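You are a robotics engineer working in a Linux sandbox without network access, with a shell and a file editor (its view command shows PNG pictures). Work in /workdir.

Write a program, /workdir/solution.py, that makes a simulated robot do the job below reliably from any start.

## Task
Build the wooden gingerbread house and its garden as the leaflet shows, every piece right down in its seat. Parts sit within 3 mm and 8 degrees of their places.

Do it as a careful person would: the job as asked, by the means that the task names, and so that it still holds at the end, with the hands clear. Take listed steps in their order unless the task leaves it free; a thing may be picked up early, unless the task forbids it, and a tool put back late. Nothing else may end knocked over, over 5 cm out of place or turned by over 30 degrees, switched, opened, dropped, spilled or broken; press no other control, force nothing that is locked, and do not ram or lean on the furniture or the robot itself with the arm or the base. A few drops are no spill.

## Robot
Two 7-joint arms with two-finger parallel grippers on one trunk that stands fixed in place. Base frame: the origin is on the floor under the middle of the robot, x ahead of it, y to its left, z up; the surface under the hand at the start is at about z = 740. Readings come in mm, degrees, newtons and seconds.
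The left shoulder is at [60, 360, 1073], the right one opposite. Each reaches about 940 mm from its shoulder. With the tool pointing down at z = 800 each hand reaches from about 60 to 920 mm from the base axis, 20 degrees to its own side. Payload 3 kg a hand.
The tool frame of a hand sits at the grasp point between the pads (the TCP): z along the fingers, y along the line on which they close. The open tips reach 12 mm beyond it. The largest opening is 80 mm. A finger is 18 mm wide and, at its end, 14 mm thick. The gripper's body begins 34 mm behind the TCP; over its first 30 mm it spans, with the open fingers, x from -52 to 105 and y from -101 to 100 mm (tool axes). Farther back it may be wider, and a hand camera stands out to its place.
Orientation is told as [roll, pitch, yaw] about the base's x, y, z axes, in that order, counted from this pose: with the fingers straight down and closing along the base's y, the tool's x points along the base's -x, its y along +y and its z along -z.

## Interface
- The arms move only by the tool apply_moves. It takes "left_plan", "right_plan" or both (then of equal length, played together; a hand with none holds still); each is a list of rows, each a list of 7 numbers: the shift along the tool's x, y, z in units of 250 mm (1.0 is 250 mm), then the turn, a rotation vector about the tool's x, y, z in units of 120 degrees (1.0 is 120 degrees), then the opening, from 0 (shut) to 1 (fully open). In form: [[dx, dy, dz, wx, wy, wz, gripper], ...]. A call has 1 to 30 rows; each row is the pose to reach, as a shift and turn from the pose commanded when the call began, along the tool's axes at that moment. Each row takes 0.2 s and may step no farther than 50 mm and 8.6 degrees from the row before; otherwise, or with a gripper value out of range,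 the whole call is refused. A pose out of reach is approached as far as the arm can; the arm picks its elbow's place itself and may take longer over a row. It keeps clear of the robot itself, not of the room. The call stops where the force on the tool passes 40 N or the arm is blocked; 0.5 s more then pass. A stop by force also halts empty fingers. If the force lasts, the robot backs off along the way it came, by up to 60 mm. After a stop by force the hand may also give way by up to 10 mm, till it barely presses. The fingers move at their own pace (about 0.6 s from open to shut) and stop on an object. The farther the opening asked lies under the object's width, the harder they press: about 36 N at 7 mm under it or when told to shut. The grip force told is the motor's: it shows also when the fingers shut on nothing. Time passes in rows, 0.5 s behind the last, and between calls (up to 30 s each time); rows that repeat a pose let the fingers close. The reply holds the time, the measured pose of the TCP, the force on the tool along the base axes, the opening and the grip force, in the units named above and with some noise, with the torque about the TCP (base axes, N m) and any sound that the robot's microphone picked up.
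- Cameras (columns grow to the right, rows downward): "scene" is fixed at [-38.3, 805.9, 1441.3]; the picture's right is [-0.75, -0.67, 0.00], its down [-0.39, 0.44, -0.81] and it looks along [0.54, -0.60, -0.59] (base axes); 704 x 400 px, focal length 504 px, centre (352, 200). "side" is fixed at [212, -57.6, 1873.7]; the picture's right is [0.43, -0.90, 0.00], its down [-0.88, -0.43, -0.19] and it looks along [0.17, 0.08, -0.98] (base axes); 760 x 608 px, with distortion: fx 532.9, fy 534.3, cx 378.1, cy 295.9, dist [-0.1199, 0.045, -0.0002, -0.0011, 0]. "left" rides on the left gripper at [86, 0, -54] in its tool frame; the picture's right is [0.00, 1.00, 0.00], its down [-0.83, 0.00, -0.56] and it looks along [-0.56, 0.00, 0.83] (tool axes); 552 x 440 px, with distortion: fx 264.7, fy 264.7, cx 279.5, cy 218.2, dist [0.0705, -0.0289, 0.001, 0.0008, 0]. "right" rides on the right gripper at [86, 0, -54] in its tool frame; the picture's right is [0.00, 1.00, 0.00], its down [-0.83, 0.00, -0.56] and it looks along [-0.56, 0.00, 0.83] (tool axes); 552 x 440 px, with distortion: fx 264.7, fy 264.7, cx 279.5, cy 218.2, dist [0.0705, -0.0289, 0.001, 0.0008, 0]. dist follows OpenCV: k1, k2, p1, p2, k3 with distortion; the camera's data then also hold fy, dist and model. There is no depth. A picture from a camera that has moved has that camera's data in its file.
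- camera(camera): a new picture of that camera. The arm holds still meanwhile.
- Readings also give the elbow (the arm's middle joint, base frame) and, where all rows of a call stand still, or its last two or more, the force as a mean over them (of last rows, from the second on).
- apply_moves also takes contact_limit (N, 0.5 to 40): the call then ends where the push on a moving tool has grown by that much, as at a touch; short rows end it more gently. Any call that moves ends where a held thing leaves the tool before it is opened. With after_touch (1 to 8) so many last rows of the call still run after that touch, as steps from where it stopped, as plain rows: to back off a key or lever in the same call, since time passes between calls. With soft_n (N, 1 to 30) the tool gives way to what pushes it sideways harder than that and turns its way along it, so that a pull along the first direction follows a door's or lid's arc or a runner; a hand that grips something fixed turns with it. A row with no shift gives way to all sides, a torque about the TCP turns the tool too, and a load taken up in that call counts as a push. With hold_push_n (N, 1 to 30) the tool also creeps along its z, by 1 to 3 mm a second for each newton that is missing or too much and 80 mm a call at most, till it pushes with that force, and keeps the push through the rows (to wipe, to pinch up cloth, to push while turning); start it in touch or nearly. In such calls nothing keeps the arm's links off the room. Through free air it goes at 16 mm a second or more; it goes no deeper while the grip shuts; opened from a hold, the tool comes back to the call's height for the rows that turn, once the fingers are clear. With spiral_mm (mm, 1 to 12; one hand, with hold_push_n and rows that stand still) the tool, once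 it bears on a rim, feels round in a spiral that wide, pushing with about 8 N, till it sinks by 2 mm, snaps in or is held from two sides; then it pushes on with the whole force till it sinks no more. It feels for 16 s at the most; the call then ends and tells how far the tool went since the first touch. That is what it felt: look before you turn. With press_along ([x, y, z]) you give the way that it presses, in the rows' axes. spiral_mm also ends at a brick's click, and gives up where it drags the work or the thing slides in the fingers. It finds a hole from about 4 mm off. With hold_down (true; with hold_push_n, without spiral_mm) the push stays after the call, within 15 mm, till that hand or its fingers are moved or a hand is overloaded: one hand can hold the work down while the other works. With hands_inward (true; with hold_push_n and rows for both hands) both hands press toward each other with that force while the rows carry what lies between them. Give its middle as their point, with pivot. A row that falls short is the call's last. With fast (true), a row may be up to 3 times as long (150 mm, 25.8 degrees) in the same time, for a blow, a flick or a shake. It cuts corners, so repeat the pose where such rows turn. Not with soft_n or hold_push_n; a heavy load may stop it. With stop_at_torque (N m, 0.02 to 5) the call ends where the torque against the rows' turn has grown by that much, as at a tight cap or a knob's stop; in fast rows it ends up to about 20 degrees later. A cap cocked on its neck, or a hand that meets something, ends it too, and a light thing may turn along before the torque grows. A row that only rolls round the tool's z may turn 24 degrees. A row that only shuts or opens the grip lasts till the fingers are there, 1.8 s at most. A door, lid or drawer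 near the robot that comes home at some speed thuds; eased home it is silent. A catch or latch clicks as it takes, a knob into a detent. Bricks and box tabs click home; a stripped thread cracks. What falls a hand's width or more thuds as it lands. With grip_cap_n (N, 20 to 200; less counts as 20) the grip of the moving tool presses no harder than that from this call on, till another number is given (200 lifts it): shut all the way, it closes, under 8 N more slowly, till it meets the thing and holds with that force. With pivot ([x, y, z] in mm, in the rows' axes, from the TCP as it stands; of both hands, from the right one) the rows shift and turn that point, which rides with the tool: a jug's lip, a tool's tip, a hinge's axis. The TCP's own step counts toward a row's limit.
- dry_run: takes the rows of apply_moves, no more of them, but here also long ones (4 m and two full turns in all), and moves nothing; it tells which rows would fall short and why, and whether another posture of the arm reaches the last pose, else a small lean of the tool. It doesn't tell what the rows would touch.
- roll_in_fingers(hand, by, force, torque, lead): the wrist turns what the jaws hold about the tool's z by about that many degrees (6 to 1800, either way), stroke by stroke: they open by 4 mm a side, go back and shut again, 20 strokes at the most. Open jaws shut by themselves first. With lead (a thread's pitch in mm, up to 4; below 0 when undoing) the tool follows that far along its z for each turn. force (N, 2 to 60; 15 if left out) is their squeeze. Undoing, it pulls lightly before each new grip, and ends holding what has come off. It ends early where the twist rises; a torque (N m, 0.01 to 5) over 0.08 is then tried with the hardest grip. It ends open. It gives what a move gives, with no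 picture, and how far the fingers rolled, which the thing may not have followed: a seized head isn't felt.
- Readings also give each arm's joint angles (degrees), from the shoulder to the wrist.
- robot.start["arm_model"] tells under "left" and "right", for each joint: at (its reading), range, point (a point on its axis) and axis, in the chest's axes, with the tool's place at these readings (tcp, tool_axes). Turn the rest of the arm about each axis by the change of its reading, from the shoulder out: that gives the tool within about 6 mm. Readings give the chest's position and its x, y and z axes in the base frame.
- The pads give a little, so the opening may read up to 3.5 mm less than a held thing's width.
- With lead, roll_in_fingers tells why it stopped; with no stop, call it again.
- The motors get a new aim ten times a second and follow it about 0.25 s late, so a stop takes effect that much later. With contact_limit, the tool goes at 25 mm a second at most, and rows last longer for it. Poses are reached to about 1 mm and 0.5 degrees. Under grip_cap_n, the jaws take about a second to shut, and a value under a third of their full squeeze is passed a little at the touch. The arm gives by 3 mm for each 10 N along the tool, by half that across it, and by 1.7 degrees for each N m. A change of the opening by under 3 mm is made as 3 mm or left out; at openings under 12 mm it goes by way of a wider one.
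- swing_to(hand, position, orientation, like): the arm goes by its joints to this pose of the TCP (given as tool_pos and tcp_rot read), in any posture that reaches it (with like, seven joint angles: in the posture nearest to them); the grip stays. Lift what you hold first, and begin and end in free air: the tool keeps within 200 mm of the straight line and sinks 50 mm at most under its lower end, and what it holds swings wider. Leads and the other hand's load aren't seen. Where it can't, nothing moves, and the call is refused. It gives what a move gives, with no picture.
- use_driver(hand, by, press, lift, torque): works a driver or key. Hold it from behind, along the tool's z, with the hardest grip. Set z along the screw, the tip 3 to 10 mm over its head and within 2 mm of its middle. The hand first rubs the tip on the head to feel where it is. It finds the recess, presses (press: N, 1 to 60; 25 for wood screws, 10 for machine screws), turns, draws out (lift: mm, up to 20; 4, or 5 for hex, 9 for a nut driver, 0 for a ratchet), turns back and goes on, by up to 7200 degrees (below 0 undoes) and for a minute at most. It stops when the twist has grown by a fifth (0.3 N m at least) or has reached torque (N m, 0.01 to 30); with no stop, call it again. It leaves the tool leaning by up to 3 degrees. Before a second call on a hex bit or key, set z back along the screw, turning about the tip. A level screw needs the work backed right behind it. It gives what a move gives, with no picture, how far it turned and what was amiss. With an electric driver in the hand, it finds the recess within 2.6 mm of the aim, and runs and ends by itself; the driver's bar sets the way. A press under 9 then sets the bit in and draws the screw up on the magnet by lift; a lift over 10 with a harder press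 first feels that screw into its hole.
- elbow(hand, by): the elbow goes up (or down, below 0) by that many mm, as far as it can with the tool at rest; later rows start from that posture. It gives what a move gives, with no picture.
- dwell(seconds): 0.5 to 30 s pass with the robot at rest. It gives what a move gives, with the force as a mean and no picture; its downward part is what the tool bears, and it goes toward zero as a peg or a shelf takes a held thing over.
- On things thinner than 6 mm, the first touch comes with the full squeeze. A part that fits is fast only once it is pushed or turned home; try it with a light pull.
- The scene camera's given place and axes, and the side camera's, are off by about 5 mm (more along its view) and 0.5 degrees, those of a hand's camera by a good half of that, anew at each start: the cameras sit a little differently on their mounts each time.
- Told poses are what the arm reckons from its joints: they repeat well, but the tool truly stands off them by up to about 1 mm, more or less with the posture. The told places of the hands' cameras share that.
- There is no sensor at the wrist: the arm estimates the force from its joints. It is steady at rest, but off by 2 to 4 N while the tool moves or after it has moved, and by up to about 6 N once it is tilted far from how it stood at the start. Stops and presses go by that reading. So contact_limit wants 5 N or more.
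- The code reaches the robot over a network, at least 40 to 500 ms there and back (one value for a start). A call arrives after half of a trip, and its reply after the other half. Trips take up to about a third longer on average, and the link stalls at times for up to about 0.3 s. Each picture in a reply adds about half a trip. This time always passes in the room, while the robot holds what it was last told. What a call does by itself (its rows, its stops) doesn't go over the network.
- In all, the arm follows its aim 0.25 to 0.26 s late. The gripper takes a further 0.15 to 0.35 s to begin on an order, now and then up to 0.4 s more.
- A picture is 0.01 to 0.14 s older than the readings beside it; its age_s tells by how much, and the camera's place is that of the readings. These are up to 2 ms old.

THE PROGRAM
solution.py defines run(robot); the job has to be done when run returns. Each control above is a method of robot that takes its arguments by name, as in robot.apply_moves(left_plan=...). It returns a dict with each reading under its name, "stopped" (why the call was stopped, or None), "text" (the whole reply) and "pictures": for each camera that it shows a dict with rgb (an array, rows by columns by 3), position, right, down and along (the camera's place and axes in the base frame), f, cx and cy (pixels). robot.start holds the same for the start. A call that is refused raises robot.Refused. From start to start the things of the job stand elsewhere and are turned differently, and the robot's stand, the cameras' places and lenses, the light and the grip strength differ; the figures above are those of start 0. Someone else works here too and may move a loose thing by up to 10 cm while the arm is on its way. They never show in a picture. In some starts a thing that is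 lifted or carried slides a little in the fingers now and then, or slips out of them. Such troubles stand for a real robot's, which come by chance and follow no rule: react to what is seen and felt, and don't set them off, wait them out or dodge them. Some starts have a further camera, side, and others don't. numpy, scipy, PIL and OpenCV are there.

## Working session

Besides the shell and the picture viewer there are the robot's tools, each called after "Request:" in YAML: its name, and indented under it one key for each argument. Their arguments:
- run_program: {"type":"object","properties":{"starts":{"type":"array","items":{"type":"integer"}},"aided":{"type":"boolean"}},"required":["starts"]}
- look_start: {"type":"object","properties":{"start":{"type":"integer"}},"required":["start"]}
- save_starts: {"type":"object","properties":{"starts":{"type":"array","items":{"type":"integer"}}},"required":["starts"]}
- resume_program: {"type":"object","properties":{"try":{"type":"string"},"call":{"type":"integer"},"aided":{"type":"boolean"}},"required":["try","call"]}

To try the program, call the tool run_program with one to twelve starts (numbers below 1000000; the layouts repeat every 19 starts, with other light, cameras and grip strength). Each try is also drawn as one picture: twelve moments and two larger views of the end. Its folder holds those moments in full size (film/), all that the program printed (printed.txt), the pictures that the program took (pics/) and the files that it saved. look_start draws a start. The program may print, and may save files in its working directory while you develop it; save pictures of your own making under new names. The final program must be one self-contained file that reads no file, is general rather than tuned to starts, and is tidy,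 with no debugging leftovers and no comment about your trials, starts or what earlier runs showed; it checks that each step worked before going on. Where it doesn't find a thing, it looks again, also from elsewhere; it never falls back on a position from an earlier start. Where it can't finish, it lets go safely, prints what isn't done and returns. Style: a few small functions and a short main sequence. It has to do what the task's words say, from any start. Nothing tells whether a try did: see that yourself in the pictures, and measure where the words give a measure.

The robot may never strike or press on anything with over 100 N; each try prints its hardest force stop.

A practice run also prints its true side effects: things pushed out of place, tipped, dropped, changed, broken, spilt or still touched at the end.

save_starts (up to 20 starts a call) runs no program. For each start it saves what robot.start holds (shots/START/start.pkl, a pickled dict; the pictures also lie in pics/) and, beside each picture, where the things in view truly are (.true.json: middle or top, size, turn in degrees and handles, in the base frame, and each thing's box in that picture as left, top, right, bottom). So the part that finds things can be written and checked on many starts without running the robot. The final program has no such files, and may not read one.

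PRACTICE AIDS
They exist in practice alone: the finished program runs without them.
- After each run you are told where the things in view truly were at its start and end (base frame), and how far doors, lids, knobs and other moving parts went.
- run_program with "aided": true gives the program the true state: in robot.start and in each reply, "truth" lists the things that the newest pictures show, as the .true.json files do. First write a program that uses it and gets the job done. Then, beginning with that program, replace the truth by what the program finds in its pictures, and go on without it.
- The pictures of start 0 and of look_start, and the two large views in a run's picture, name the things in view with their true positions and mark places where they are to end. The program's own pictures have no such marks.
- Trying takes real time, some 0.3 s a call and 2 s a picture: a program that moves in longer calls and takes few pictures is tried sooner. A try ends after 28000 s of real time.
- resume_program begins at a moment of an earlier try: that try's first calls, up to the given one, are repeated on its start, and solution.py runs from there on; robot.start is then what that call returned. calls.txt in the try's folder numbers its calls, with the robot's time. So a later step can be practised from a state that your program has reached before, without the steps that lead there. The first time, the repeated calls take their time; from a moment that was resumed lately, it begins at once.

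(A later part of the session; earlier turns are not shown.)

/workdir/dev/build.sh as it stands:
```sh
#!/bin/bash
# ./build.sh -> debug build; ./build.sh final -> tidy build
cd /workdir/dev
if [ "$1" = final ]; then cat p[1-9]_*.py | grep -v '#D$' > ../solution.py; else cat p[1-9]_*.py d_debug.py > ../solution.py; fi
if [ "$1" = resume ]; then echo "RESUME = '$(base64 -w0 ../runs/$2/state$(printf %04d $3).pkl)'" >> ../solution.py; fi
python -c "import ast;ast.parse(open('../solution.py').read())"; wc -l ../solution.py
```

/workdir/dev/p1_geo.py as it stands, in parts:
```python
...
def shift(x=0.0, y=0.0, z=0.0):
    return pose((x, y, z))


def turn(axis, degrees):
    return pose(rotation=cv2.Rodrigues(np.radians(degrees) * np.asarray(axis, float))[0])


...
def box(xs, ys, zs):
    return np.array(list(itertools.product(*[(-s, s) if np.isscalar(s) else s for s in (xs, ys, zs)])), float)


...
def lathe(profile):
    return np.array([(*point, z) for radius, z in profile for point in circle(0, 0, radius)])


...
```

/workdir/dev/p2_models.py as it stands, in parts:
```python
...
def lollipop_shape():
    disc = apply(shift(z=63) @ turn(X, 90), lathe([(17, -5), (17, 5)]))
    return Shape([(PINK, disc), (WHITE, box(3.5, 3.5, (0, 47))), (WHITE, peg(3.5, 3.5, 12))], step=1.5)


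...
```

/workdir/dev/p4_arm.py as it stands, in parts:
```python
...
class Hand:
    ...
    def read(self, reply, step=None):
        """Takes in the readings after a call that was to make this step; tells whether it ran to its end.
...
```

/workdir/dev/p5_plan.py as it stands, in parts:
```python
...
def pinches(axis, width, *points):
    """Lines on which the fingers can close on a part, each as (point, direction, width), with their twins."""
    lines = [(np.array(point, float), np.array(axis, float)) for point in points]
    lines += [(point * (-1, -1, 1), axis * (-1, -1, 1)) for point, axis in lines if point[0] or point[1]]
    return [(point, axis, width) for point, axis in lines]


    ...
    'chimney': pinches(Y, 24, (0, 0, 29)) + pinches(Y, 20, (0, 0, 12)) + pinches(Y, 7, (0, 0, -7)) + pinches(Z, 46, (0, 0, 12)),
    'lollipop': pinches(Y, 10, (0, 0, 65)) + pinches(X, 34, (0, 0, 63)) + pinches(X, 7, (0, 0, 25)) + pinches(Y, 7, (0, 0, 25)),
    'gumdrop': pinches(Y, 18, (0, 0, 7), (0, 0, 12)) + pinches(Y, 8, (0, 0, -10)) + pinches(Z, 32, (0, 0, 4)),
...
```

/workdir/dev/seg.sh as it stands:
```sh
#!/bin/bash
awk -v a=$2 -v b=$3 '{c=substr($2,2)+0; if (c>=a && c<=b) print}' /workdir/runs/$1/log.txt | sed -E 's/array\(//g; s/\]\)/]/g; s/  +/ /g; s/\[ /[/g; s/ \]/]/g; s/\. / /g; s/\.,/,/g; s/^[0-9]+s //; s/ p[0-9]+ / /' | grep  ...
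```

```bash
cd /workdir/dev; cat p7_task.py d_debug.py
```

```text
# ---------------------------------------------------------------- moving one part

def come_to(hand, tool, way_out, wide):
    """Brings the open fingers gently round a part; tells whether they got there."""
    if not hand.move(backed(tool, 25, way_out), backed(tool, 14, way_out), step=6, contact_limit=12):
        return False
    for aside in (0, 0.7, -0.7, 1.4, -1.4) if wide else (0,):
        aim = tool @ shift(y=aside)
        if wide:
            hand.move(backed(aim, 9, way_out), step=4, contact_limit=10)
        if hand.move(backed(aim, 4, way_out), step=3 if wide else 6, contact_limit=10):
            hand.move(aim, step=2, contact_limit=10)
        if np.linalg.norm((hand.frame - aim)[:3, 3]) < 1.8:
            return True
        hand.move(backed(hand.aim, 6, way_out), step=4)
    return False


def approach(site, hand, part, grip, way_out):
    """Looks at a part from two distances; tells False if it has moved, so that the plan no longer fits."""
    planned, views = part.frame, []
    for distance in (80, 36):
        hand.move(backed(part.frame @ grip.frame, distance, way_out), step=20)
        views.append(hand.look())
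        site.locate(part, views[-1:])
        if np.abs(twist(inverse(planned) @ part.frame)).max() > 6:
            return False
    site.locate(part, views)
    return True


def take(site, hand, part, grip, way_out):
    """Grips a part; tells False if it had moved."""
    if not approach(site, hand, part, grip, way_out):
        return False
    tool = part.frame @ grip.frame
    if come_to(hand, tool, way_out, grip.width + SPARE > OPEN):
        hand.set_opening(0)
        note('gripped', part.kind, hand.width, twist(inverse(tool) @ hand.frame))  #D
        least, most = (grip.width - 3.5, grip.width + 1.5) if grip.play < ROUGH else (2.5, 8 if part.kind in PLATES else OPEN)
        if least < hand.width < most:
            error = twist(inverse(hand.frame) @ tool) * (1, 0, 1, *((0, 1, 0) if grip.play < 1 else (1, 1, 1)))
            hand.doubt = 1.5 if part.carrier in site.hands else 0.3
            part.put(hand.frame @ untwist(error) @ inverse(grip.frame), hand)
            part.place, part.urgent, hand.load, hand.grip, hand.hold = None, False, part, grip, part.local
            return True
        hand.set_opening(grip.width + SPARE)
    site.failures.append(tool)
    part.misses += 1
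    hand.move(backed(hand.aim, 25, way_out), backed(hand.aim, 80, way_out), step=10)
    raise Trouble(f'the fingers missed the {part.kind}')


def pick(site, part, leg):
    """Grips the part and lifts it clear; tells whether it is held as planned."""
    hand, way_out, depth = leg.hand, leg.start.out, part.place.depth if part.place else 0
    part.put(part.frame @ leg.start.twin, part.carrier)
    hand.opening = min(leg.grip.width + SPARE, OPEN)
    site.travel(hand, backed(part.frame @ leg.grip.frame, 80, way_out), part.frame @ leg.grip.frame)
    if not take(site, hand, part, leg.grip, way_out):
        return False
    if not hand.slide((depth + 6) * way_out, 4, 20):
        raise Trouble(f'the {part.kind} does not come loose')
    hand.move(shift(*(20 if depth else 45) * way_out) @ hand.aim, step=10)
    if leg.grip.play < ROUGH and leg.grip not in UPRIGHT_GRIPS[part.kind]:
        check_load(site, hand, hand.look())
    return as_planned(leg)


def drag(site, part, leg):
    """Presses two fingertips lightly on a lying plate and draws it along."""
    hand, tool = leg.hand, part.frame @ leg.grip.frame
    hand.opening = leg.grip.width + SPARE
    site.travel(hand, backed(tool, 80, leg.start.out), tool)
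    if not approach(site, hand, part, leg.grip, leg.start.out):
        return
    hand.move(backed(tool, 25, leg.start.out), step=10)
    hand.move(tool, shift(z=-8) @ tool, step=2, contact_limit=7)
    for target in interpolated([tool, leg.place.frame @ leg.grip.frame], 20):
        target[2, 3] = hand.aim[2, 3]
        hand.move(target, step=2, hold_push_n=7, press_along=(-hand.frame[2, :3]).tolist())
    hand.move(shift(z=70) @ hand.aim, step=10)
    part.local = leg.place.frame
    site.locate(part, [hand.look()])


def as_planned(leg):
    error = twist(leg.hand.load.local @ leg.grip.frame)
    return np.linalg.norm(error[:3]) < 3 and np.linalg.norm(error[3:]) < 5 and leg.hand.grip.play == leg.grip.play


def check_load(site, hand, view):
    """Measures how the part lies in the fingers; the more it would have moved there, the better the picture has to match."""
    part, others, before = hand.load, site.solids(hand.load), view.tool @ hand.hold
    play, doubt = hand.grip.play, hand.doubt
    axes = pinch_poses((view.tool[:3, 3], view.tool[:3, 1]), -Z)[0]
    sure, least = (0.85, 0.6) if part.kind in PLATES else (0.7, 0.36)       # a plate seen edge-on matches easily

    def slid(depth, along, reaches=(2, 2, 1.5, 1.5)):
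        guess = shift(*depth * axes[:3, 2]) @ before
        return fit(part.shape, guess, [view], [doubt, 0.15, along, play, max(play, 1.3 * doubt), play], axes, others, reaches)

    def near(guess, spread, handicap, start=None):
        frame, share = fit(part.shape, guess, [view], spread, view.tool, others, (5, 4, 3, 2, 2, 1.5, 1.5), start)
        return frame, share - handicap

    still, share = best([slid(0, doubt), slid(0, doubt, (5, 4, 3, 2, 1.5, 1.5))])
    results = [(still, share + 0.08)]
    results += [result for result in (slid(depth, 2) for depth in (-4, -1.5, 1.5, 4, 7, 10, 13, 16, 19))
                if np.linalg.norm((result[0] - still)[:3, 3]) > 1.5]
    if best(results)[1] < sure:
        shifted, turned = [5, 0.15, 5, play, play, play], [5, 0.15, 5, 2 * play, 7, 3 * play]
        starts = view.tool @ jittered(hand.hold[None], inverse(hand.hold)[:3, 3], turned, 2000)
        for start in [best(results)[0], *climb(part.shape, starts, [Evidence(view)], [0.7] * 6, 12, 4)[:4]]:
            results += [near(before, shifted, 0.06, start), near(before, turned, 0.11, start)]
        results += [near(view.tool @ turn(Y, side * angle) @ hand.hold, [2, 0.15, 2, play, 4, play], 0.11)
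                    for angle in range(8, 65, 8) for side in (-1, 1)]
    frame, share = best(results)
    note('load', part.kind, twist(inverse(view.tool) @ frame @ inverse(hand.hold)), share, 'still' if frame is still else 'MOVED', results[0][1], views=[view], show=[(part.shape, frame)], others=others)  #D
    if share < least:
        hand.grip = dataclasses.replace(hand.grip, play=ROUGH)
        return
    part.put(frame, hand)
    if frame is not still or max(play, doubt) > 1:
        hand.hold = part.local


def hand_over(site, leg):
    """Holds the part out, and takes it with the other hand."""
    giver, part, (taker, grip) = leg.hand, leg.hand.load, leg.taker
    site.travel(giver, leg.place.frame @ leg.grip.frame)
    check_load(site, giver, giver.look())
    tool, held = part.frame @ grip.frame, giver.grip
    if not as_planned(leg) or not taker.reaches([*sampled(route(taker, Room(site.solids()), tool @ shift(z=-130))), tool]):
        return
    taker.opening = min(grip.width + SPARE, OPEN)
    site.go(taker, tool @ shift(z=-130))
    if take(site, taker, part, grip, -tool[:3, 2]):
        giver.load = None
        giver.set_opening(held.width + SPARE)
        giver.move(giver.aim @ shift(z=-40), step=6, contact_limit=15)
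        giver.move(giver.aim @ shift(z=-60), step=20)
        check_load(site, taker, taker.look())


def sight(site, hand, place, views):
    """Adds a view of the held part and the place that it goes to, and measures both."""
    views.append(hand.look())
    check_load(site, hand, views[-1])
    site.follow(place.carrier, views[-1:])
    site.focus(place, views[-2:])
    for bearer in bearers_of(site, place):
        site.refit(bearer, views[-2:], SEATED)


def insert(site, leg):
    """Lowers the held part into the place till it is right down; tells False if it has slid, so that the plan no longer fits."""
    hand, part, place, axis, views = leg.hand, leg.hand.load, leg.place, leg.place.way_out, []

    def aim(height):
        return shift(*height * axis) @ seat_pose(site, place) @ leg.end.twin @ inverse(part.local)

    def height():
        return (part.frame - seat_pose(site, place))[:3, 3] @ axis

    def descend():
        for level, step in ((place.depth + 3, 3), (place.depth - 6, 1.5), (4, 5), (-10, 1.5)):
            if level < height() - 2 and not hand.slide((level - height()) * axis, step, 9):
                break

    def lower(spiral):
        descend()
        note('pushed', part.kind, height() < 1.8, twist(inverse(seat_pose(site, place) @ leg.end.twin) @ part.frame))  #D
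        for options in ({}, {'spiral_mm': spiral})[:2 if spiral else 1]:
            before = height()
            if before > 1.8 + SHORT * (place in site.stores):
                hand.press(-axis, **options)
                note('felt', part.kind, twist(inverse(seat_pose(site, place) @ leg.end.twin) @ part.frame))  #D
                if 1.8 < height() < before - 2:
                    descend()
        if hand.grip.play > 1:
            check_load(site, hand, hand.look())
        return height() < 0.4 * place.depth and part.frame[:3, 2] @ place.frame[:3, 2] > np.cos(np.radians(5))

    site.travel(hand, aim(place.depth + 55), aim(0))
    sight(site, hand, place, views)
    for spiral in (0, 4, 4, 6):
        hand.move(aim(place.depth + 12), step=15)
        sight(site, hand, place, views)
        if not as_planned(leg):
            return False
        hand.move(aim(place.depth + 8), step=5)
        if OFFSET and spiral < 6: hand.move(aim(place.depth + 8) @ turn(Z, (a := RANDOM.uniform(0, 360))) @ shift(x=OFFSET) @ turn(Z, -a), step=5)  #D
        if lower(spiral):
            if spiral and bearers_of(site, place):
                hand.move(aim(height() + 0.5), step=1, contact_limit=9)
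            return True
        hand.slide((place.depth + 4 - height()) * axis, 5, 25)
    site.failures += [aim(0)] * 2
    hand.move(aim(place.depth + 30), step=15)
    raise Trouble(f'the {part.kind} does not go in')


def lay_down(site, leg):
    """Lowers the held part onto a free spot till it touches."""
    tool = leg.place.frame @ leg.end.twin @ inverse(leg.hand.load.local)
    site.travel(leg.hand, shift(z=40) @ tool, tool)
    if leg.hand.slide((0, 0, -34), 4, 10):
        leg.hand.slide((0, 0, -10), 1.5, 7)


def let_go(site, leg):
    """Opens the fingers, backs off and checks that the part has stayed in the place."""
    hand, part, place = leg.hand, leg.hand.load, leg.place
    doubtful = not is_down(part.kind, part.frame, seat_pose(site, place))
    hand.load, part.place = None, place if place.depth else None
    part.put(seat_pose(site, place) @ leg.end.twin, place.carrier)
    hand.set_opening(hand.grip.width + SPARE)
    tool = hand.aim
    hand.move(backed(tool, 15, place.way_out), step=5, contact_limit=15)
    hand.move(backed(tool, 25, place.way_out), backed(tool, 60, place.way_out), step=20)
    views = [hand.look()]
    if not place.depth:
        site.locate(part, views)
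        return
    site.follow(place.carrier, views, part)
    share = site.refit(part, views, RAISED)
    if share < 0.68 or doubtful or not is_down(part.kind, part.frame, seat_pose(site, place)):
        views += site.circle_views(hand, part.middle, 0.75)
        site.follow(place.carrier, views, part)
        share = site.refit(part, views, RAISED, seat_pose(site, place) @ leg.end.twin)
    note('left', part.kind, share, len(views), twist(inverse(seat_pose(site, place) @ leg.end.twin) @ part.frame))  #D
    if share < 0.4 or not is_down(part.kind, part.frame, seat_pose(site, place)):
        site.lose(part)
        raise Trouble(f'the {part.kind} did not stay in its place')


def carry_out(site, part, leg):
    """Takes a part along a leg, as far as things stay as they were planned."""
    note('LEG', part.kind, leg.hand.side, round(leg.cost, 1), leg.grip.width, leg.grip.play, twist(leg.grip.frame @ DOWN), 'drag' if leg.drags else 'goal' if leg.place in site.seats else 'hand' if leg.taker else 'hole' if leg.place.depth else 'spot')  #D
    if leg.drags:
        drag(site, part, leg)
    elif not leg.hand.load and not pick(site, part, leg):
        return
    elif leg.taker:
        hand_over(site, leg)
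    elif not leg.place.depth:
        lay_down(site, leg)
        let_go(site, leg)
    elif insert(site, leg):
        let_go(site, leg)


# ---------------------------------------------------------------- the job

def recover(site, trouble):
    """After trouble, lifts the hands and notes what they have lost."""
    print(f'Trying again: {trouble}.')
    note('TROUBLE', trouble)  #D
    for hand in site.hands:
        if hand.load and (isinstance(trouble, Slip) or hand.width < 2):
            part, hand.load = hand.load, None
            site.lose(part)
        if hand.frame[2, 3] < 960:
            with contextlib.suppress(Slip):
                hand.slide((0, 0, 50), 10, 20)


def candidates(site, kind):
    """The parts to be moved next: the one in hand, else any that are in the way, else those of this kind."""
    parts = [t for t in site.things if t.kind in SEATS and t.place not in site.seats]
    held = [t for t in parts if t.carrier in site.hands]
    own = sorted((t for t in parts if t.kind == kind), key=lambda t: (t.misses // 2, t.frame[2, 2] > 0.95))
    strays = [t for t in parts if t.urgent or not t.place and over(site.decks['board'], apply(t.frame, t.shape.cloud)).any()]
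    later = [t for t in topmost(site) if own and ORDER.index(kind) < ORDER.index(t.kind) and ORDER.index(kind) < ORDER.index('roof')]
    return held or later or strays or own


def topmost(site):
    """The seated parts of the last step that has been done."""
    seated = [t for t in site.things if t.place in site.seats]
    return [t for t in seated if t.kind == max((t.kind for t in seated), key=ORDER.index)]


def obstacles(site, part):
    """The parts that keep the hand from this one and can be taken away next; the house comes down in reverse order."""
    def freed_by(gone):
        return any(ways_to_pick(site, part, site.solids(part, *gone), rough) for rough in (False, True))

    others = sorted((t for t in site.around(part) if t.kind in SEATS), key=lambda t: np.linalg.norm(t.middle - part.middle))
    movable = [t for t in others if t.place not in site.seats and np.linalg.norm(t.middle - part.middle) < 200]
    if freed_by(movable):
        return sorted(movable[:4], key=lambda t: not freed_by([t]))
    part.urgent = freed_by(others)
    return [t for t in others if t in topmost(site) and part.urgent]


def next_leg(site, seat, parts):
    """The part to move, and how: toward the seat if possible, else to a better place, else something that is in its way."""
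    holds = list(itertools.product(site.hands, UPRIGHT_GRIPS[seat.kind]))
    for deck in site.decks.values():
        deck.local = rested(deck.shape, deck.frame, TABLE_Z)
    for site.margin in MARGINS:
        if parts[0].kind == seat.kind and not ways_to_hold(site, seat, holds, site.solids(*parts)):
            continue
        for part in parts:
            if part.kind == seat.kind and (leg := plan(site, part, seat)):
                return part, leg
        for part in parts:
            if part.place not in site.stores and (leg := plan_away(site, part, part.kind != seat.kind) or plan_drag(site, part)):
                return part, leg
        for part in obstacles(site, parts[0]) if site.margin < MARGINS[0] else ():
            if leg := plan_away(site, part):
                return part, leg
    if parts[0].carrier not in site.hands:
        site.lose(parts[0])
    raise Trouble(f'no grip brings the {parts[0].kind} any further')


def work_on(site, seat):
    """Does the next thing that brings a part into this seat."""
    dump_state(site)  #D
    if parts := candidates(site, seat.kind):
        carry_out(site, *next_leg(site, seat, parts))
    else:
        site.find(seat.kind, seat.middle)


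def clear_ahead(site):
    """Stands the small parts in the tray which the hand could hardly get at once the house is up."""
    house = [(seat.shape, seat.frame) for seat in site.seats if seat.kind not in ('gumdrop', 'fence')]
    for part in [t for t in site.things if t.kind in ('chimney', 'gumdrop')]:
        staying = [(t.shape, t.frame) for t in site.around(part) if t.kind not in ('post', 'wall', 'gable', 'beam', 'roof', 'gumdrop')]
        later, now = (min([way.cost for way in ways_to_pick(site, part, solids).values()], default=99)
                      for solids in (staying + house, staying))
        note('ahead', part.kind, part.middle, later, now)  #D
        for _ in range(4 * (later > now + 5)):
            try:
                if part in site.things and not part.place:
                    dump_state(site)  #D
                    stores = [store for store in spare_holes(site, part.kind) if store.carrier is site.decks['tray']]
                    carry_out(site, *next_leg(site, stores[0], [part]))
            except Trouble as trouble:
                recover(site, trouble)


def empty_seats(site):
    return [seat for seat in site.seats if not site.part_in(seat)]


def inspect(site):
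    """Looks the house and the garden over from all sides."""
    board = site.decks['board']
    views = sum((site.circle_views(hand, board.middle + 50 * Z, 1.1) for hand in site.hands), [])
    site.verify(views)


def build(site):
    """Fills the seats in their order, and again any that is found empty later."""
    tries = collections.Counter()
    while site.lost or empty_seats(site):
        try:
            site.take_stock()
            for seat in empty_seats(site)[:1]:
                tries[seat] += 1
                if tries[seat] > 16:
                    return
                work_on(site, seat)
            if not empty_seats(site):
                inspect(site)
        except Trouble as trouble:
            recover(site, trouble)
            if 'no grip' in str(trouble) and tries[seat] > 2: return  #D
            tries[None] += 1
            if tries[None] > 60:
                return


def finish(site):
    """Sets down what a hand still holds, and takes both hands away."""
    for hand in site.hands:
        with contextlib.suppress(Trouble):
            if hand.load and (leg := plan_away(site, hand.load)):
                carry_out(site, hand.load, leg)
        with contextlib.suppress(Trouble):
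            if hand.load:
                hand.slide((0, 0, TABLE_Z - hand.frame[2, 3]), 5, 8)
                hand.load = None
                hand.set_opening(hand.width + SPARE)
                hand.slide((0, 0, 60), 10, 20)
        with contextlib.suppress(Trouble):
            site.park(hand)


def run(robot):
    site = Site(robot)
    try:
        if load_state(site): site.survey = site.take_stock; globals()['clear_ahead'] = lambda site: 0  #D
        site.survey()
        site.take_stock()
        clear_ahead(site)
        build(site)
    except (Trouble, robot.Refused) as trouble:
        print(f'Stopped: {trouble}.')
    missing = [seat.kind for seat in empty_seats(site)] if site.seats else ['everything']
    print(f'Not done. Still to be seated: {", ".join(missing)}.' if missing else 'The house and its garden are built.')
    finish(site)


# ---- debugging harness
import pickle, time, traceback, os
np.set_printoptions(precision=2, suppress=True, linewidth=200, legacy='1.25')
_LOG = []; _STATE = {'n': 0, 't': 0, 'pic': 0}
def note(*a, views=None, show=None, others=()):
    tag = ''
    if views is not None:
        _STATE['n'] += 1; tag = f" #{_STATE['n']}"
        try:
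            v = max(views, key=lambda v: len(visible_edges(*show[0], v, others))) if len(views) > 2 else views[-1]
            im = cv2.resize(v.image[:, :, ::-1].astype(np.uint8), None, fx=2, fy=2, interpolation=cv2.INTER_CUBIC)
            for shape, T in show:
                idx = visible_edges(shape, T, v, others)
                if len(idx):
                    px = v.project(apply(inverse(v.camera) @ T, shape.edges[idx])); _, _, _, off, st = match_edges(shape, T, v, idx, 1.5)
                    for p, o, s in zip(px, off, st):
                        cv2.circle(im, (int((p[0] + .5) * 16 - 4), int((p[1] + .5) * 16 - 4)), 7, (0, 255, 0) if abs(o) < 1 and s > .4 else (255, 0, 255), -1, cv2.LINE_AA, 3)
            cv2.imwrite(f"ov{_STATE['n']:04d}.jpg", im[::-1, ::-1], [1, 88])
        except Exception as e: tag += f' ({e})'
    with open('log.txt', 'a') as f: print(f"{_STATE['t']:.0f}s c{len(_LOG)} p{_STATE['pic']}", *[round(float(x), 2) if isinstance(x, (float, np.floating)) else x for x in a], tag, file=f)
RESUME = None; OFFSET = 0; DROP = {}; STOP_AT = None; _RND = np.random.default_rng()
def _all(site): return site.things + site.seats + site.stores + site.lost
def state_of(site):
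    everything = _all(site)
    everything += [t.place for t in site.things if t.place and t.place not in everything]
    ix = lambda t: None if t is None else t.side if isinstance(t, Hand) else everything.index(t)
    return dict(n=(len(site.things), len(site.seats), len(site.stores), len(site.lost)), bounds=site.bounds, failures=site.failures,
                things=[(t.kind, t.local, ix(t.carrier), t.depth, ix(t.place) if t not in site.lost else None) for t in everything],
                loads=[(ix(h.load), h.grip and vars(h.grip)) for h in site.hands],
                hands=[{k: getattr(h, k) for k in ('mount', 'tint', 'offset', 'bias', 'opening', 'reading', 'width', 'joints')} for h in site.hands])
def dump_state(site):
    _STATE['site'] = site
    if STOP_AT and site.seats and empty_seats(site)[0].kind == STOP_AT: raise SystemError('practice ends here')
    pickle.dump(state_of(site), open(f'state{len(_LOG):04d}.pkl', 'wb'))
def restore(site, st):
    ts = [Thing(k, l, None, d) for k, l, c, d, p in st['things']]
    for t, (k, l, c, d, p) in zip(ts, st['things']):
        t.carrier = None if c is None else site.hands[c == 'right'] if isinstance(c, str) else ts[c]; t.place = None if p is None else ts[p]
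    a, b, c, d = (*st['n'], 0)[:4]; site.things, site.seats, site.stores = ts[:a], ts[a:a + b], ts[a + b:a + b + c]; site.bounds = st['bounds']
    site.lost = ts[a + b + c:a + b + c + d]; site.failures = st.get('failures', [])
    site.decks = {t.kind: t for t in site.things if t.kind in STOCK}
    for h, d in zip(site.hands, st['hands']): vars(h).update(d); h.commanded = h.reading
    for h, (l, g) in zip(site.hands, st.get('loads', [])): h.load = None if l is None else ts[l]; h.grip = g and Grip(**g); h.hold = h.load and h.load.local; h.doubt = 0.3
    return site
def load_state(site):
    if RESUME:
        import base64; sts = [pickle.loads(base64.b64decode(r)) for r in RESUME.split()]
        return restore(site, min(sts, key=lambda st: sum(np.abs(d['reading'] - h.reading).sum() for h, d in zip(site.hands, st['hands']))))
class _Spy:
    def __init__(s, robot): s.r = robot; s.start = robot.start; s.Refused = robot.Refused
    def drop(s, name, k):
        for h in _STATE['site'].hands if 'site' in _STATE and name == 'apply_moves' and len(k) == 1 else ():
            rows = k.get(h.side + '_plan')
            if not h.load: _STATE[h.side] = False
            if rows and h.load and len(rows) >= 8 and not _STATE.get(h.side):
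                _STATE[h.side] = True
                if DROP.get(h.load.kind, 0) > 0 and _RND.random() < 0.7:
                    DROP[h.load.kind] -= 1; n = int(_RND.integers(1, len(rows) - 2))
                    rows = [row[:6] + [min(1, (h.width + 6) / 80) if i >= n - 2 else row[6]] for i, row in enumerate(rows[:n + 2])]
                    s.r.apply_moves(**{h.side + '_plan': rows}); r = s.r.apply_moves(**{h.side + '_plan': [[0.] * 7] * 3})
                    note('PRACTICE DROP', h.load.kind, n, r[h.side + '_tool_pos'])
                    return {**r, 'stopped': 'the held thing left the tool'}
    def __getattr__(s, name):
        def call(**k):
            r = s.drop(name, k) or getattr(s.r, name)(**k); _STATE['t'] = r.get('t', _STATE['t'])
            q = dict(r)
            if name == 'camera':
                _STATE['pic'] += 1
                q['pictures'] = {c: {**p, 'rgb': cv2.imencode('.png', p['rgb'])[1]} for c, p in r['pictures'].items()}
            _LOG.append((name, k, q))
            with open('replies.pkl', 'ab') as f: pickle.dump(_LOG[-1], f)
            _LOG[-1] = None
            if r.get('stopped') and 'as was asked' not in r['stopped'] or 'out of reach' in r['text'] or 'fall short' in r['text']:
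                note('  stop', name, (r.get('stopped') or [l for l in r['text'].split('\n') if 'reach' in l or 'short' in l][0])[:130], *[r.get(x[:-5] + '_ft_force') for x in k if x.endswith('_plan')])
            if 'spiral_mm' in k: note('  spiral', r['text'][:400].replace('\n', ' | '))
            snd = [l for l in r['text'].split('\n') if 'sound' in l.lower() or 'heard' in l.lower()]
            snd += [l for l in r['text'].split('\n') if 'leant' in l]
            if snd: note('  sound', snd)
            return r
        return call
_run = run
def run(robot):
    t = time.time(); pickle.dump(robot.start, open('start.pkl', 'wb'))
    try: _run(_Spy(robot))
    except Exception: note(traceback.format_exc()); print(traceback.format_exc()[-600:])
    import resource; note('END cpu', time.process_time(), 'wall', time.time() - t, 'rss', resource.getrusage(resource.RUSAGE_SELF).ru_maxrss // 1024)
```

```bash
cd /workdir/dev; rm -rf old6; mkdir old6; cp p*.py d_debug.py old6/
python - <<'E'
import re
s=open('p2_models.py').read()
s=s.replace("shift(z=63) @ turn(X, 90), lathe([(17, -5), (17, 5)])","shift(z=62) @ turn(X, 90), lathe([(17, -5), (17, 5)])").replace("box(3.5, 3.5, (0, 47))","box(3.5, 3.5, (0, 46))")
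open('p2_models.py','w').write(s)
s=open('p5_plan.py').read()
s=s.replace("pinches(X, 34, (0, 0, 63))","pinches(X, 34, (0, 0, 62))")
open('p5_plan.py','w').write(s)
s=open('p7_task.py').read()
s=s.replace("            if 'no grip' in str(trouble) and tries[seat] > 2: return  #D\n","")
open('p7_task.py','w').write(s)
E
./build.sh; grep -n "lollipop" p2_models.py | head -3
```

```text
2213 ../solution.py
57:def lollipop_shape():
77:HOLES = {'post': rectangle(0, 0, 6.35, 6.35), 'lollipop': rectangle(0, 0, 3.85, 3.85),
88:    'lollipop': [shift(x, -45) for x in (-106, 106)],
```

Request:
run_program:
  starts: [27,28,29,30]

```text
start 27: the program ran to its end; ended at 1435 s after 750 calls; force stops 0; side effects: none; picture: runs/027_start27/film.png
truly, at the start (base frame, mm): snowy base board middle [601.0, 31.0, 749.0], turned -89.0 degrees; grooved corner post middle [631.0, -239.0, 787.0], turned -108.0 degrees; grooved corner post middle [612.0, -296.0, 787.0], turned -108.0 degrees; grooved corner post middle [593.0, -353.0, 787.0], turned -108.0 degrees; grooved corner post middle [574.0, -410.0, 787.0], turned -108.0 degrees; window wall middle [606.0, 339.0, 788.0], turned -94.0 degrees; window wall middle [656.0, 336.0, 788.0], turned -94.0 degrees; door gable middle [706.0, 332.0, 809.0], turned -94.0 degrees; door gable middle [756.0, 329.0, 809.0], turned -94.0 degrees; white ridge beam middle [409.0, 37.0, 753.0], turned -167.0 degrees; roof panel middle [465.0, 261.0, 756.0], turned 153.0 degrees; roof panel middle [501.0, 490.0, 756.0], turned -127.0 degrees; red chimney middle [624.0, -503.0, 751.0], turned -87.0 degrees; wooden lollipop middle [685.0, -299.0, 791.0], turned -108.0 degrees; wooden lollipop middle [653.0, -394.0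, 791.0], turned -108.0 degrees; wooden gumdrop middle [443.0, -105.0, 756.0], turned -150.0 degrees
truly, at the end (base frame, mm): snowy base board middle [601.0, 31.0, 749.0], turned -89.0 degrees; grooved corner post middle [680.0, 87.0, 787.0], turned -90.0 degrees; grooved corner post middle [682.0, -23.0, 787.0], turned -89.0 degrees; grooved corner post middle [590.0, 86.0, 787.0], turned -89.0 degrees; grooved corner post middle [592.0, -24.0, 787.0], turned -178.0 degrees; window wall middle [635.0, 86.0, 801.0], turned -179.0 degrees; window wall middle [636.0, -24.0, 801.0], turned -179.0 degrees; door gable middle [681.0, 31.0, 822.0], turned -89.0 degrees; door gable middle [591.0, 31.0, 822.0], turned -89.0 degrees; white ridge beam middle [636.0, 31.0, 883.0], turned 90.0 degrees; roof panel middle [636.0, -19.0, 868.0], turned -90.0 degrees; roof panel middle [636.0, 80.0, 868.0], turned 90.0 degrees; red chimney middle [636.0, 31.0, 908.0], turned 93.0 degrees; wooden lollipop middle [554.0, 136.0, 791.0], turned -89.0 degrees; wooden lollipop middle [558.0, -76.0, 791.0], turned -89.0 degrees; wooden gumdrop middle [554.0, 3.0, 762.0], turned 156.0 degrees
The house and its garden are built.

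start 28: the program ran to its end; ended at 1072 s after 640 calls; force stops 0; side effects: none; picture: runs/027_start28/film.png
truly, at the start (base frame, mm): snowy base board middle [610.0, 69.0, 749.0], turned -92.0 degrees; grooved corner post middle [646.0, -116.0, 787.0], turned -91.0 degrees; grooved corner post middle [645.0, -176.0, 787.0], turned -91.0 degrees; grooved corner post middle [644.0, -236.0, 787.0], turned -91.0 degrees; grooved corner post middle [643.0, -296.0, 787.0], turned -91.0 degrees; window wall middle [624.0, 359.0, 788.0], turned -87.0 degrees; window wall middle [674.0, 362.0, 788.0], turned -87.0 degrees; door gable middle [724.0, 364.0, 809.0], turned -87.0 degrees; door gable middle [774.0, 367.0, 809.0], turned -87.0 degrees; white ridge beam middle [439.0, 129.0, 753.0], turned -148.0 degrees; roof panel middle [506.0, 310.0, 756.0], turned -4.0 degrees; roof panel middle [557.0, 532.0, 756.0], turned -180.0 degrees; red chimney middle [488.0, -406.0, 763.0], turned -24.0 degrees; wooden lollipop middle [715.0, -157.0, 791.0], turned -91.0 degrees; wooden lollipop middle [714.0, -257.0, 791.0], turned -91.0 degrees; wooden gumdrop middle [771.0, -25.0, 756.0], turned 19.0 degrees
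truly, at the end (base frame, mm): snowy base board middle [610.0, 69.0, 749.0], turned -92.0 degrees; grooved corner post middle [691.0, 122.0, 787.0], turned -92.0 degrees; grooved corner post middle [688.0, 12.0, 787.0], turned -92.0 degrees; grooved corner post middle [601.0, 125.0, 787.0], turned 88.0 degrees; grooved corner post middle [597.0, 15.0, 787.0], turned -91.0 degrees; window wall middle [647.0, 123.0, 801.0], turned -2.0 degrees; window wall middle [643.0, 14.0, 801.0], turned 178.0 degrees; door gable middle [689.0, 67.0, 822.0], turned -92.0 degrees; door gable middle [599.0, 70.0, 822.0], turned -92.0 degrees; white ridge beam middle [644.0, 68.0, 883.0], turned 88.0 degrees; roof panel middle [643.0, 19.0, 868.0], turned -92.0 degrees; roof panel middle [646.0, 118.0, 868.0], turned 88.0 degrees; red chimney middle [644.0, 68.0, 908.0], turned 88.0 degrees; wooden lollipop middle [568.0, 177.0, 791.0], turned -92.0 degrees; wooden lollipop middle [561.0, -35.0, 791.0], turned -92.0 degrees; wooden gumdrop middle [563.0, 98.0, 762.0], turned 111.0 degrees
Trying again: the fingers missed the gumdrop.
The house and its garden are built.

start 29: the program ran to its end; ended at 1245 s after 685 calls; force stops 0; side effects: none; picture: runs/027_start29/film.png
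truly, at the start (base frame, mm): snowy base board middle [542.0, 89.0, 749.0], turned 176.0 degrees; grooved corner post middle [548.0, -125.0, 787.0], turned -90.0 degrees; grooved corner post middle [548.0, -185.0, 787.0], turned -90.0 degrees; grooved corner post middle [548.0, -245.0, 787.0], turned -90.0 degrees; grooved corner post middle [548.0, -305.0, 787.0], turned -90.0 degrees; window wall middle [530.0, 385.0, 788.0], turned -126.0 degrees; window wall middle [570.0, 356.0, 788.0], turned -126.0 degrees; door gable middle [611.0, 326.0, 809.0], turned -126.0 degrees; door gable middle [651.0, 297.0, 809.0], turned -126.0 degrees; white ridge beam middle [349.0, 59.0, 753.0], turned 173.0 degrees; roof panel middle [385.0, 295.0, 756.0], turned 55.0 degrees; roof panel middle [423.0, 554.0, 756.0], turned -138.0 degrees; red chimney middle [513.0, -383.0, 751.0], turned -149.0 degrees; wooden lollipop middle [618.0, -165.0, 791.0], turned -90.0 degrees; wooden lollipop middle [618.0, -265.0, 791.0], turned -90.0 degrees; wooden gumdrop middle [341.0, 161.0, 756.0], turned 15.0 degrees
truly, at the end (base frame, mm): snowy base board middle [542.0, 89.0, 749.0], turned 176.0 degrees; grooved corner post middle [592.0, 6.0, 787.0], turned 176.0 degrees; grooved corner post middle [482.0, 13.0, 787.0], turned 176.0 degrees; grooved corner post middle [597.0, 96.0, 787.0], turned 176.0 degrees; grooved corner post middle [487.0, 103.0, 787.0], turned 176.0 degrees; window wall middle [594.0, 50.0, 801.0], turned -93.0 degrees; window wall middle [484.0, 58.0, 801.0], turned 87.0 degrees; door gable middle [536.0, 9.0, 822.0], turned -3.0 degrees; door gable middle [542.0, 100.0, 822.0], turned -4.0 degrees; white ridge beam middle [539.0, 53.0, 883.0], turned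 177.0 degrees; roof panel middle [589.0, 52.0, 868.0], turned -4.0 degrees; roof panel middle [490.0, 57.0, 868.0], turned 176.0 degrees; red chimney middle [539.0, 53.0, 908.0], turned -2.0 degrees; wooden lollipop middle [650.0, 128.0, 791.0], turned 177.0 degrees; wooden lollipop middle [439.0, 141.0, 791.0], turned 177.0 degrees; wooden gumdrop middle [572.0, 135.0, 762.0], turned -129.0 degrees
Trying again: the gumdrop does not go in.
The house and its garden are built.

start 30: the program ran to its end; ended at 1193 s after 654 calls; force stops 0; side effects: none; picture: runs/027_start30/film.png
truly, at the start (base frame, mm): snowy base board middle [627.0, 135.0, 749.0], turned 175.0 degrees; grooved corner post middle [606.0, -103.0, 787.0], turned -86.0 degrees; grooved corner post middle [610.0, -163.0, 787.0], turned -86.0 degrees; grooved corner post middle [614.0, -223.0, 787.0], turned -86.0 degrees; grooved corner post middle [618.0, -283.0, 787.0], turned -86.0 degrees; window wall middle [569.0, 457.0, 788.0], turned -116.0 degrees; window wall middle [614.0, 435.0, 788.0], turned -116.0 degrees; door gable middle [659.0, 414.0, 809.0], turned -116.0 degrees; door gable middle [704.0, 392.0, 809.0], turned -116.0 degrees; white ridge beam middle [415.0, 189.0, 753.0], turned 133.0 degrees; roof panel middle [431.0, 355.0, 756.0], turned -33.0 degrees; roof panel middle [459.0, 615.0, 756.0], turned -155.0 degrees; red chimney middle [381.0, -140.0, 763.0], turned -57.0 degrees; wooden lollipop middle [679.0, -139.0, 791.0], turned -86.0 degrees; wooden lollipop middle [685.0, -239.0, 791.0], turned -86.0 degrees; wooden gumdrop middle [388.0, -251.0, 756.0], turned 176.0 degrees
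truly, at the end (base frame, mm): snowy base board middle [627.0, 135.0, 749.0], turned 175.0 degrees; grooved corner post middle [674.0, 51.0, 787.0], turned 85.0 degrees; grooved corner post middle [565.0, 61.0, 787.0], turned 85.0 degrees; grooved corner post middle [682.0, 140.0, 787.0], turned -96.0 degrees; grooved corner post middle [573.0, 150.0, 787.0], turned 175.0 degrees; window wall middle [678.0, 96.0, 801.0], turned 85.0 degrees; window wall middle [569.0, 106.0, 801.0], turned -95.0 degrees; door gable middle [620.0, 55.0, 822.0], turned -5.0 degrees; door gable middle [628.0, 146.0, 822.0], turned -5.0 degrees; white ridge beam middle [624.0, 101.0, 883.0], turned -5.0 degrees; roof panel middle [575.0, 103.0, 868.0], turned 175.0 degrees; roof panel middle [673.0, 96.0, 868.0], turned 175.0 degrees; red chimney middle [624.0, 101.0, 908.0], turned -95.0 degrees; wooden lollipop middle [736.0, 170.0, 791.0], turned 175.0 degrees; wooden lollipop middle [525.0, 190.0, 791.0], turned 174.0 degrees; wooden gumdrop middle [661.0, 215.0, 762.0], turned 96.0 degrees
The house and its garden are built.
```

View /workdir/runs/027_start27/film.png

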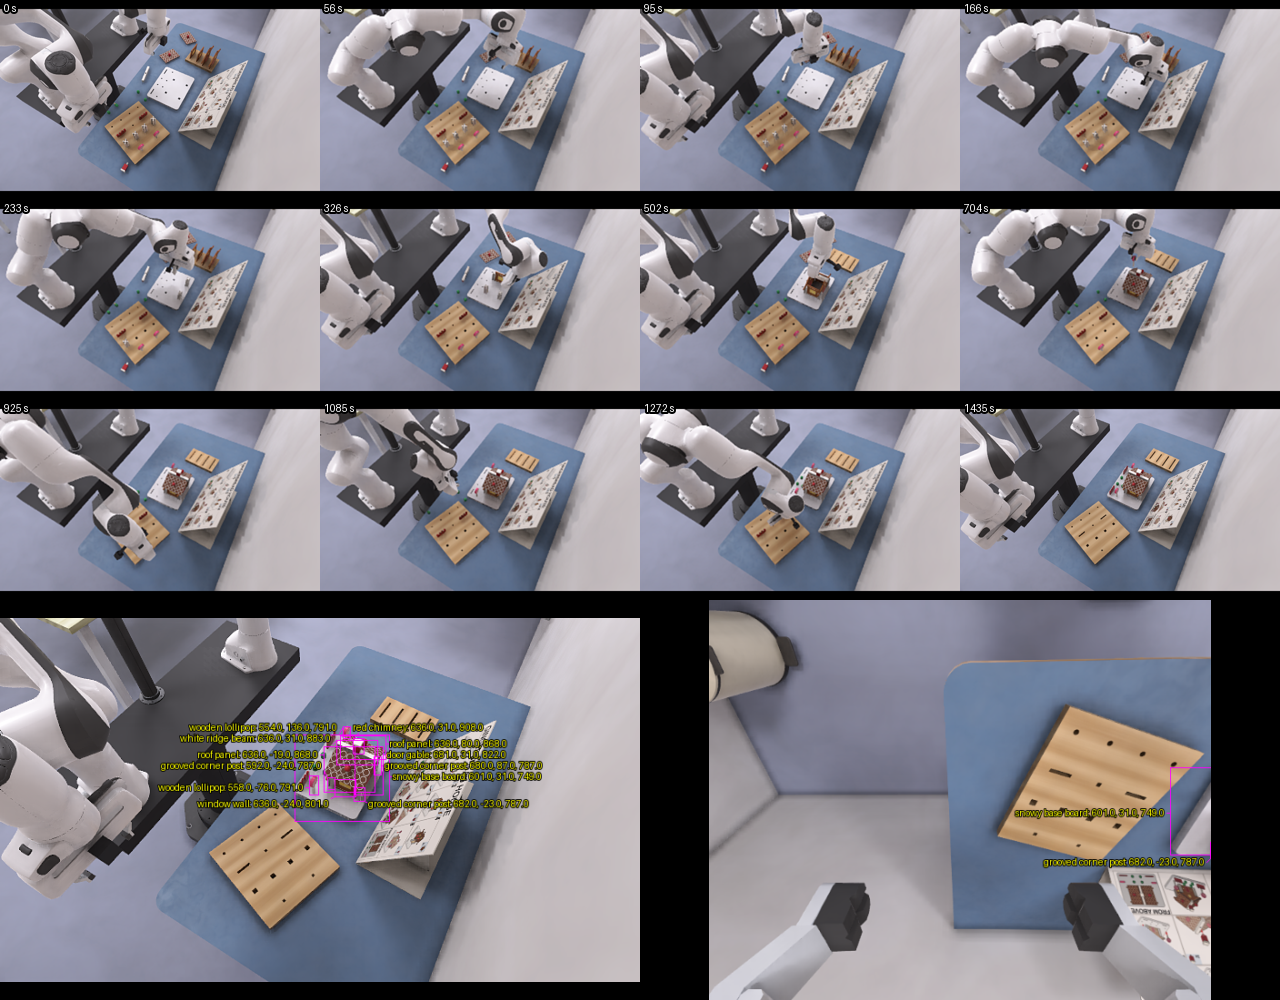

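```bash
cd /workdir/dev; cat br.sh; W=420 ./br.sh 027_start27 027_start28 027_start29 027_start30
```

```text
#!/bin/bash
python brief.py "$@" | sed -E 's/( d)+/ d/g' | cut -c1-${W:-240} | grep -v -E "goal: g[0-9.]+ P ok0.(7|8|9)[0-9]*$"
== 027_start27
c199 gable l c0.0 w6 goal: g5.8 M[0,0,9,0,0,0]
c215 gable l c0.0 w6 goal: P ok0.8
c254 beam l c0.0 w14 goal: S(beam [376,-3,752] z1.0 1.31 #119)
c260 beam l c0.0 w14 goal: g13.9 x F-0.46 ok0.93
c339 chimney r c5.7 w24 goal: g23.6 P ok0.75/5
c374 lollipop r c1.4 w10 goal: g9.5 M[5,0,14,0,0,0]
c390 lollipop r c0.7 w10 goal: M[2,0,5,0,-3,0]
c395 lollipop r c0.9 w10 goal: x F10.68 x F10.46 F7.71 x F7.43 F4.98 M[2,0,-6,0,0,0]
c427 lollipop r c0.9 w10 goal: x F10.98 x F11.29 F8.93 M[1,0,-3,0,0,0]
c449 lollipop r c0.9 w10 goal: x F11.06 x F11.07 F8.62 x F8.3 F6.01 M[4,0,-6,0,1,0]
c482 lollipop r c0.8 w10 goal: P ok0.87
c520 gumdrop r c21.0 w8 hand: g7.0 g16.7
c551 gumdrop l c6.9 w18 goal: x F12.13 P ok0.81
c576 gumdrop r c9.5 w18 goal: g16.7 P ok0.69
c603 gumdrop r c2.1 w18 goal: g16.9 x F1.11 ok0.87/6
1435s c750 p177 END cpu 282.95 wall 1963.1 rss 644
== 027_start28
c49 gumdrop r c0.0 w18 hole: g17.0 P ok0.8
c359 chimney r c0.0 w24 goal: g23.3 P ok0.68
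c436 gumdrop r c9.4 w18 goal: [c440 apply_moves right hand out of reach, approached as far as the arm can:] [c442 apply_moves right hand out of reach, approached as far as the arm can:] !!c443 the fingers missed the gumdrop
c499 gumdrop r c2.1 w18 goal: g16.7 x F10.78 x F10.96 @ F-0.74 ok0.83
1072s c640 p144 END cpu 235.65 wall 1399.31 rss 635
== 027_start29
c98 post l c0.0 w20 goal: g19.8 x F0.15 ok0.79
c417 gumdrop l c9.9 w18 goal: g16.7 P ok0.71 d
c449 gumdrop r c14.5 w18 hole: g17.1 [c467 apply_moves right hand out of reach, approached as far as the arm can:] [c469 apply_moves right hand out of reach, approached as far as the arm can:] [c470 apply_moves right hand out of reach, approached as far as the arm can:] x [c471 apply_moves right hand out of reach, approached as far as the arm can:] F33.38 [c472 apply_moves right hand out of reach, approached as far a
c503 gumdrop r c14.1 w18 hole: P ok0.75
c548 gumdrop r c3.8 w18 goal: g16.7 x F-0.15 ok0.78
1244s c685 p150 END cpu 280.56 wall 1622.09 rss 616
== 027_start30
c177 wall l c6.2 w6 goal: g5.5 P ok0.82/7
c423 gumdrop l c9.8 w18 goal: g16.5 P ok0.79/6
c463 gumdrop l c8.6 w18 goal: g16.5 P ok0.88/7
c532 gumdrop l c9.3 w18 goal: S(gumdrop [758,-34,756] z1.0 0.46 #226) g16.8 P ok0.87/7
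1193s c654 p157 END cpu 273.73 wall 1525.31 rss 595
```

```bash
cd /workdir/dev; ./seg.sh 027_start27 374 500 "follow" 200
```

```text
c374 LEG lollipop right 1.4 10 0.25 [0 0 67 0 25 0.] goal 
c377 refit lollipop [0.04 0 -0.09 -0.06 0 0.01] 0.82 #180
c379 refit lollipop [-0.03 0.32 -0.22 0.28 -0.18 -0.28] 0.81 #182
c379 refit lollipop [0.11 0.03 -0.33 -0.03 0.1 0.05] 0.85 #184
c383 gripped lollipop 9.5 [0.03 -0.01 -0.31 0.32 0.04 0.08] 
c387 load lollipop [-0.03 0.04 -0.01 -0 0.02 0.01] 0.85 still 0.85 #185
c389 load lollipop [4.84 0.12 13.65 -0.03 0.03 0.08] 0.39 MOVED 0.27 #187
c390 LEG lollipop right 0.7 10 0.25 [10.26 -0.11 77.61 -0.01 25.01 0.09] goal 
c392 load lollipop [2.43 -0.01 4.91 -0.13 -3.43 0.1] 0.73 MOVED 0.52 #189
c394 load lollipop [0.03 -0.01 -0.02 0 0.23 -0.01] 0.9 still 0.9 #191
c395 LEG lollipop right 0.9 10 0.25 [14.76 -0.07 80.73 -0.11 28.21 0.2] goal 
c397 load lollipop [-0.01 -0.01 0.04 0.01 -0.01 -0.01] 0.94 still 0.94 #193
c399 load lollipop [-0.03 -0.02 -0.01 0.01 0.27 -0.02] 0.89 still 0.89 #195
c402 pushed lollipop False [0.01 -0.55 10.76 0 0.35 0.16] 
c403 felt lollipop [0.33 -0.81 10.68 -0.17 0.05 0.26] 
c406 load lollipop [0.01 -0.06 -0.01 0.01 0.23 -0.04] 0.9 still 0.9 #197
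c409 pushed lollipop False [0.41 -0.27 10.56 -0.02 -0.06 -0.34] 
c410 felt lollipop [0.71 -0.48 10.46 -0.11 -0.06 -0.39] 
c411 spiral t: 750.4 | left_tool_pos: [399.8, 540.5, 1078.2] | left_tcp_rot: [0.0, -0.1, 0.0] | left_ft_force: [0.6, -2.9, 0.2] | left_mean force: [-0.65, -3.25, 0.77] | left_wrist_torque: [0.19, -0.0
c411 felt lollipop [0.13 -0.81 7.71 -0.46 0.13 1.] 
c416 load lollipop [-0.01 -0.06 -0.16 0.07 -0.35 -0.05] 0.82 still 0.82 #199
c420 pushed lollipop False [0.56 -0.84 7.66 -0.24 0.05 0.04] 
c421 felt lollipop [1.1 -0.86 7.43 -0.33 -0.05 -0.01] 
c422 spiral t: 780.0 | left_tool_pos: [399.7, 540.7, 1078.2] | left_tcp_rot: [0.0, -0.1, 0.0] | left_ft_force: [-0.2, -2.8, 2.4] | left_mean force: [0.81, -2.97, 1.83] | left_wrist_torque: [0.2, -0.07
c422 felt lollipop [1.09 -1.03 4.98 0.2 0.15 0.] 
c426 load lollipop [2.26 -0.1 -5.77 0.06 -0.07 -0.09] 0.77 MOVED 0.58 #201
c427 LEG lollipop right 0.9 10 0.25 [13.98 0.01 74.62 -0.08 28.51 0.1] goal 
c429 load lollipop [0 -0.02 -0.01 -0.05 0 -0.01] 0.84 still 0.84 #203
c431 load lollipop [-0.05 -0.01 0.01 -0.03 -0.32 -0.01] 0.92 still 0.92 #205
c434 pushed lollipop False [0.93 -0.49 11.11 -0.2 -0.16 -0.01] 
c435 felt lollipop [0.96 -0.63 10.98 -0.38 -0.26 0.09] 
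c438 load lollipop [-0.07 -0.01 0 -0.03 -0.29 -0.01] 0.89 still 0.89 #207
c441 pushed lollipop False [1.14 -0.01 11.41 -0.24 0.02 0.03] 
c442 felt lollipop [0.76 -0.22 11.29 -0.33 -0.08 0.08] 
c443 spiral t: 822.9 | left_tool_pos: [399.6, 540.7, 1078.2] | left_tcp_rot: [0.0, -0.1, 0.0] | left_ft_force: [1.2, -1.6, 1.9] | left_mean force: [1.62, -2.99, 1.21] | left_wrist_torque: [0.15, 0.07,
c443 felt lollipop [0.67 -1.15 8.93 -0.06 0.12 -0.07] 
c448 load lollipop [1.33 0.02 -2.72 -0 -0.09 0.] 0.76 MOVED 0.72 #209
c449 LEG lollipop right 0.9 10 0.25 [13.84 -0.01 71.59 -0.08 28.6 0.11] goal 
c451 load lollipop [-0.02 0.01 0.01 -0 -0.01 -0.01] 0.83 still 0.83 #211
c453 load lollipop [-0.09 -0 0.05 -0.01 -0.16 -0.01] 0.88 still 0.88 #213
c456 pushed lollipop False [0.94 -0.1 11.19 0.07 -0.25 0.08] 
c457 felt lollipop [0.98 0 11.06 -0.11 0.05 -0.02] 
c460 load lollipop [-0.07 0 0.03 0.02 -0.1 -0.02] 0.83 still 0.83 #215
c463 pushed lollipop False [0.23 -0.27 11.15 0.01 0.09 -0.06] 
c464 felt lollipop [0.41 -0.39 11.07 -0.16 0.19 -0.06] 
c465 spiral t: 865.5 | left_tool_pos: [399.6, 540.8, 1078.1] | left_tcp_rot: [0.0, -0.1, 0.1] | left_ft_force: [-0.2, -1.9, 1.0] | left_mean force: [1.25, -3.48, 1.57] | left_wrist_torque: [0.25, 0.01
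c465 felt lollipop [0.44 -0.69 8.62 -0.16 0.39 -0.06] 
c470 load lollipop [0.04 0.06 -0.06 0.04 0.23 0.01] 0.78 still 0.78 #217
c474 pushed lollipop False [0.26 0.25 8.5 0.27 -0.16 -0.07] 
c475 felt lollipop [0.26 0.33 8.3 0.18 -0.16 -0.02] 
c476 spiral t: 895.4 | left_tool_pos: [399.6, 540.7, 1078.1] | left_tcp_rot: [0.0, -0.1, 0.0] | left_ft_force: [0.4, -3.2, 0.7] | left_mean force: [0.76, -2.46, 0.76] | left_wrist_torque: [0.39, 0.0, 
c476 felt lollipop [0.54 0.24 6.01 -0.35 0.34 0.06] 
c481 load lollipop [3.54 0.05 -5.87 0.22 1.08 -0.14] 0.69 MOVED 0.53 #219
c482 LEG lollipop right 0.8 10 0.25 [14.27 -0.04 64.75 0.1 27.52 -0.08] goal 
c484 load lollipop [0.01 0.02 0.01 0.03 -0.12 -0.05] 0.86 still 0.86 #221
c486 load lollipop [0.02 0 0.02 0.02 0.12 -0.03] 0.86 still 0.86 #223
c490 pushed lollipop True [-0.26 -0.16 -0.37 0.03 0.1 0.18] 
c494 refit lollipop [-0.18 0.03 -1.23 0.12 1.61 -0.2] 0.87 #226
c494 left lollipop 0.87 1 [-0.17 0.03 0 0.12 1.61 -0.2] 
c495 LEG lollipop right 0.2 10 0.25 [0 0 67 0 -10 0.] goal 
c498 refit lollipop [0.27 0.19 -0.1 0.1 0.24 -0.35] 0.74 #228
c500 refit lollipop [0.03 -0.21 -0.18 -0.15 0 -0.19] 0.76 #230
c500 refit lollipop [0.05 0.1 -0.31 0.07 0.04 0.12] 0.78 #232
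```

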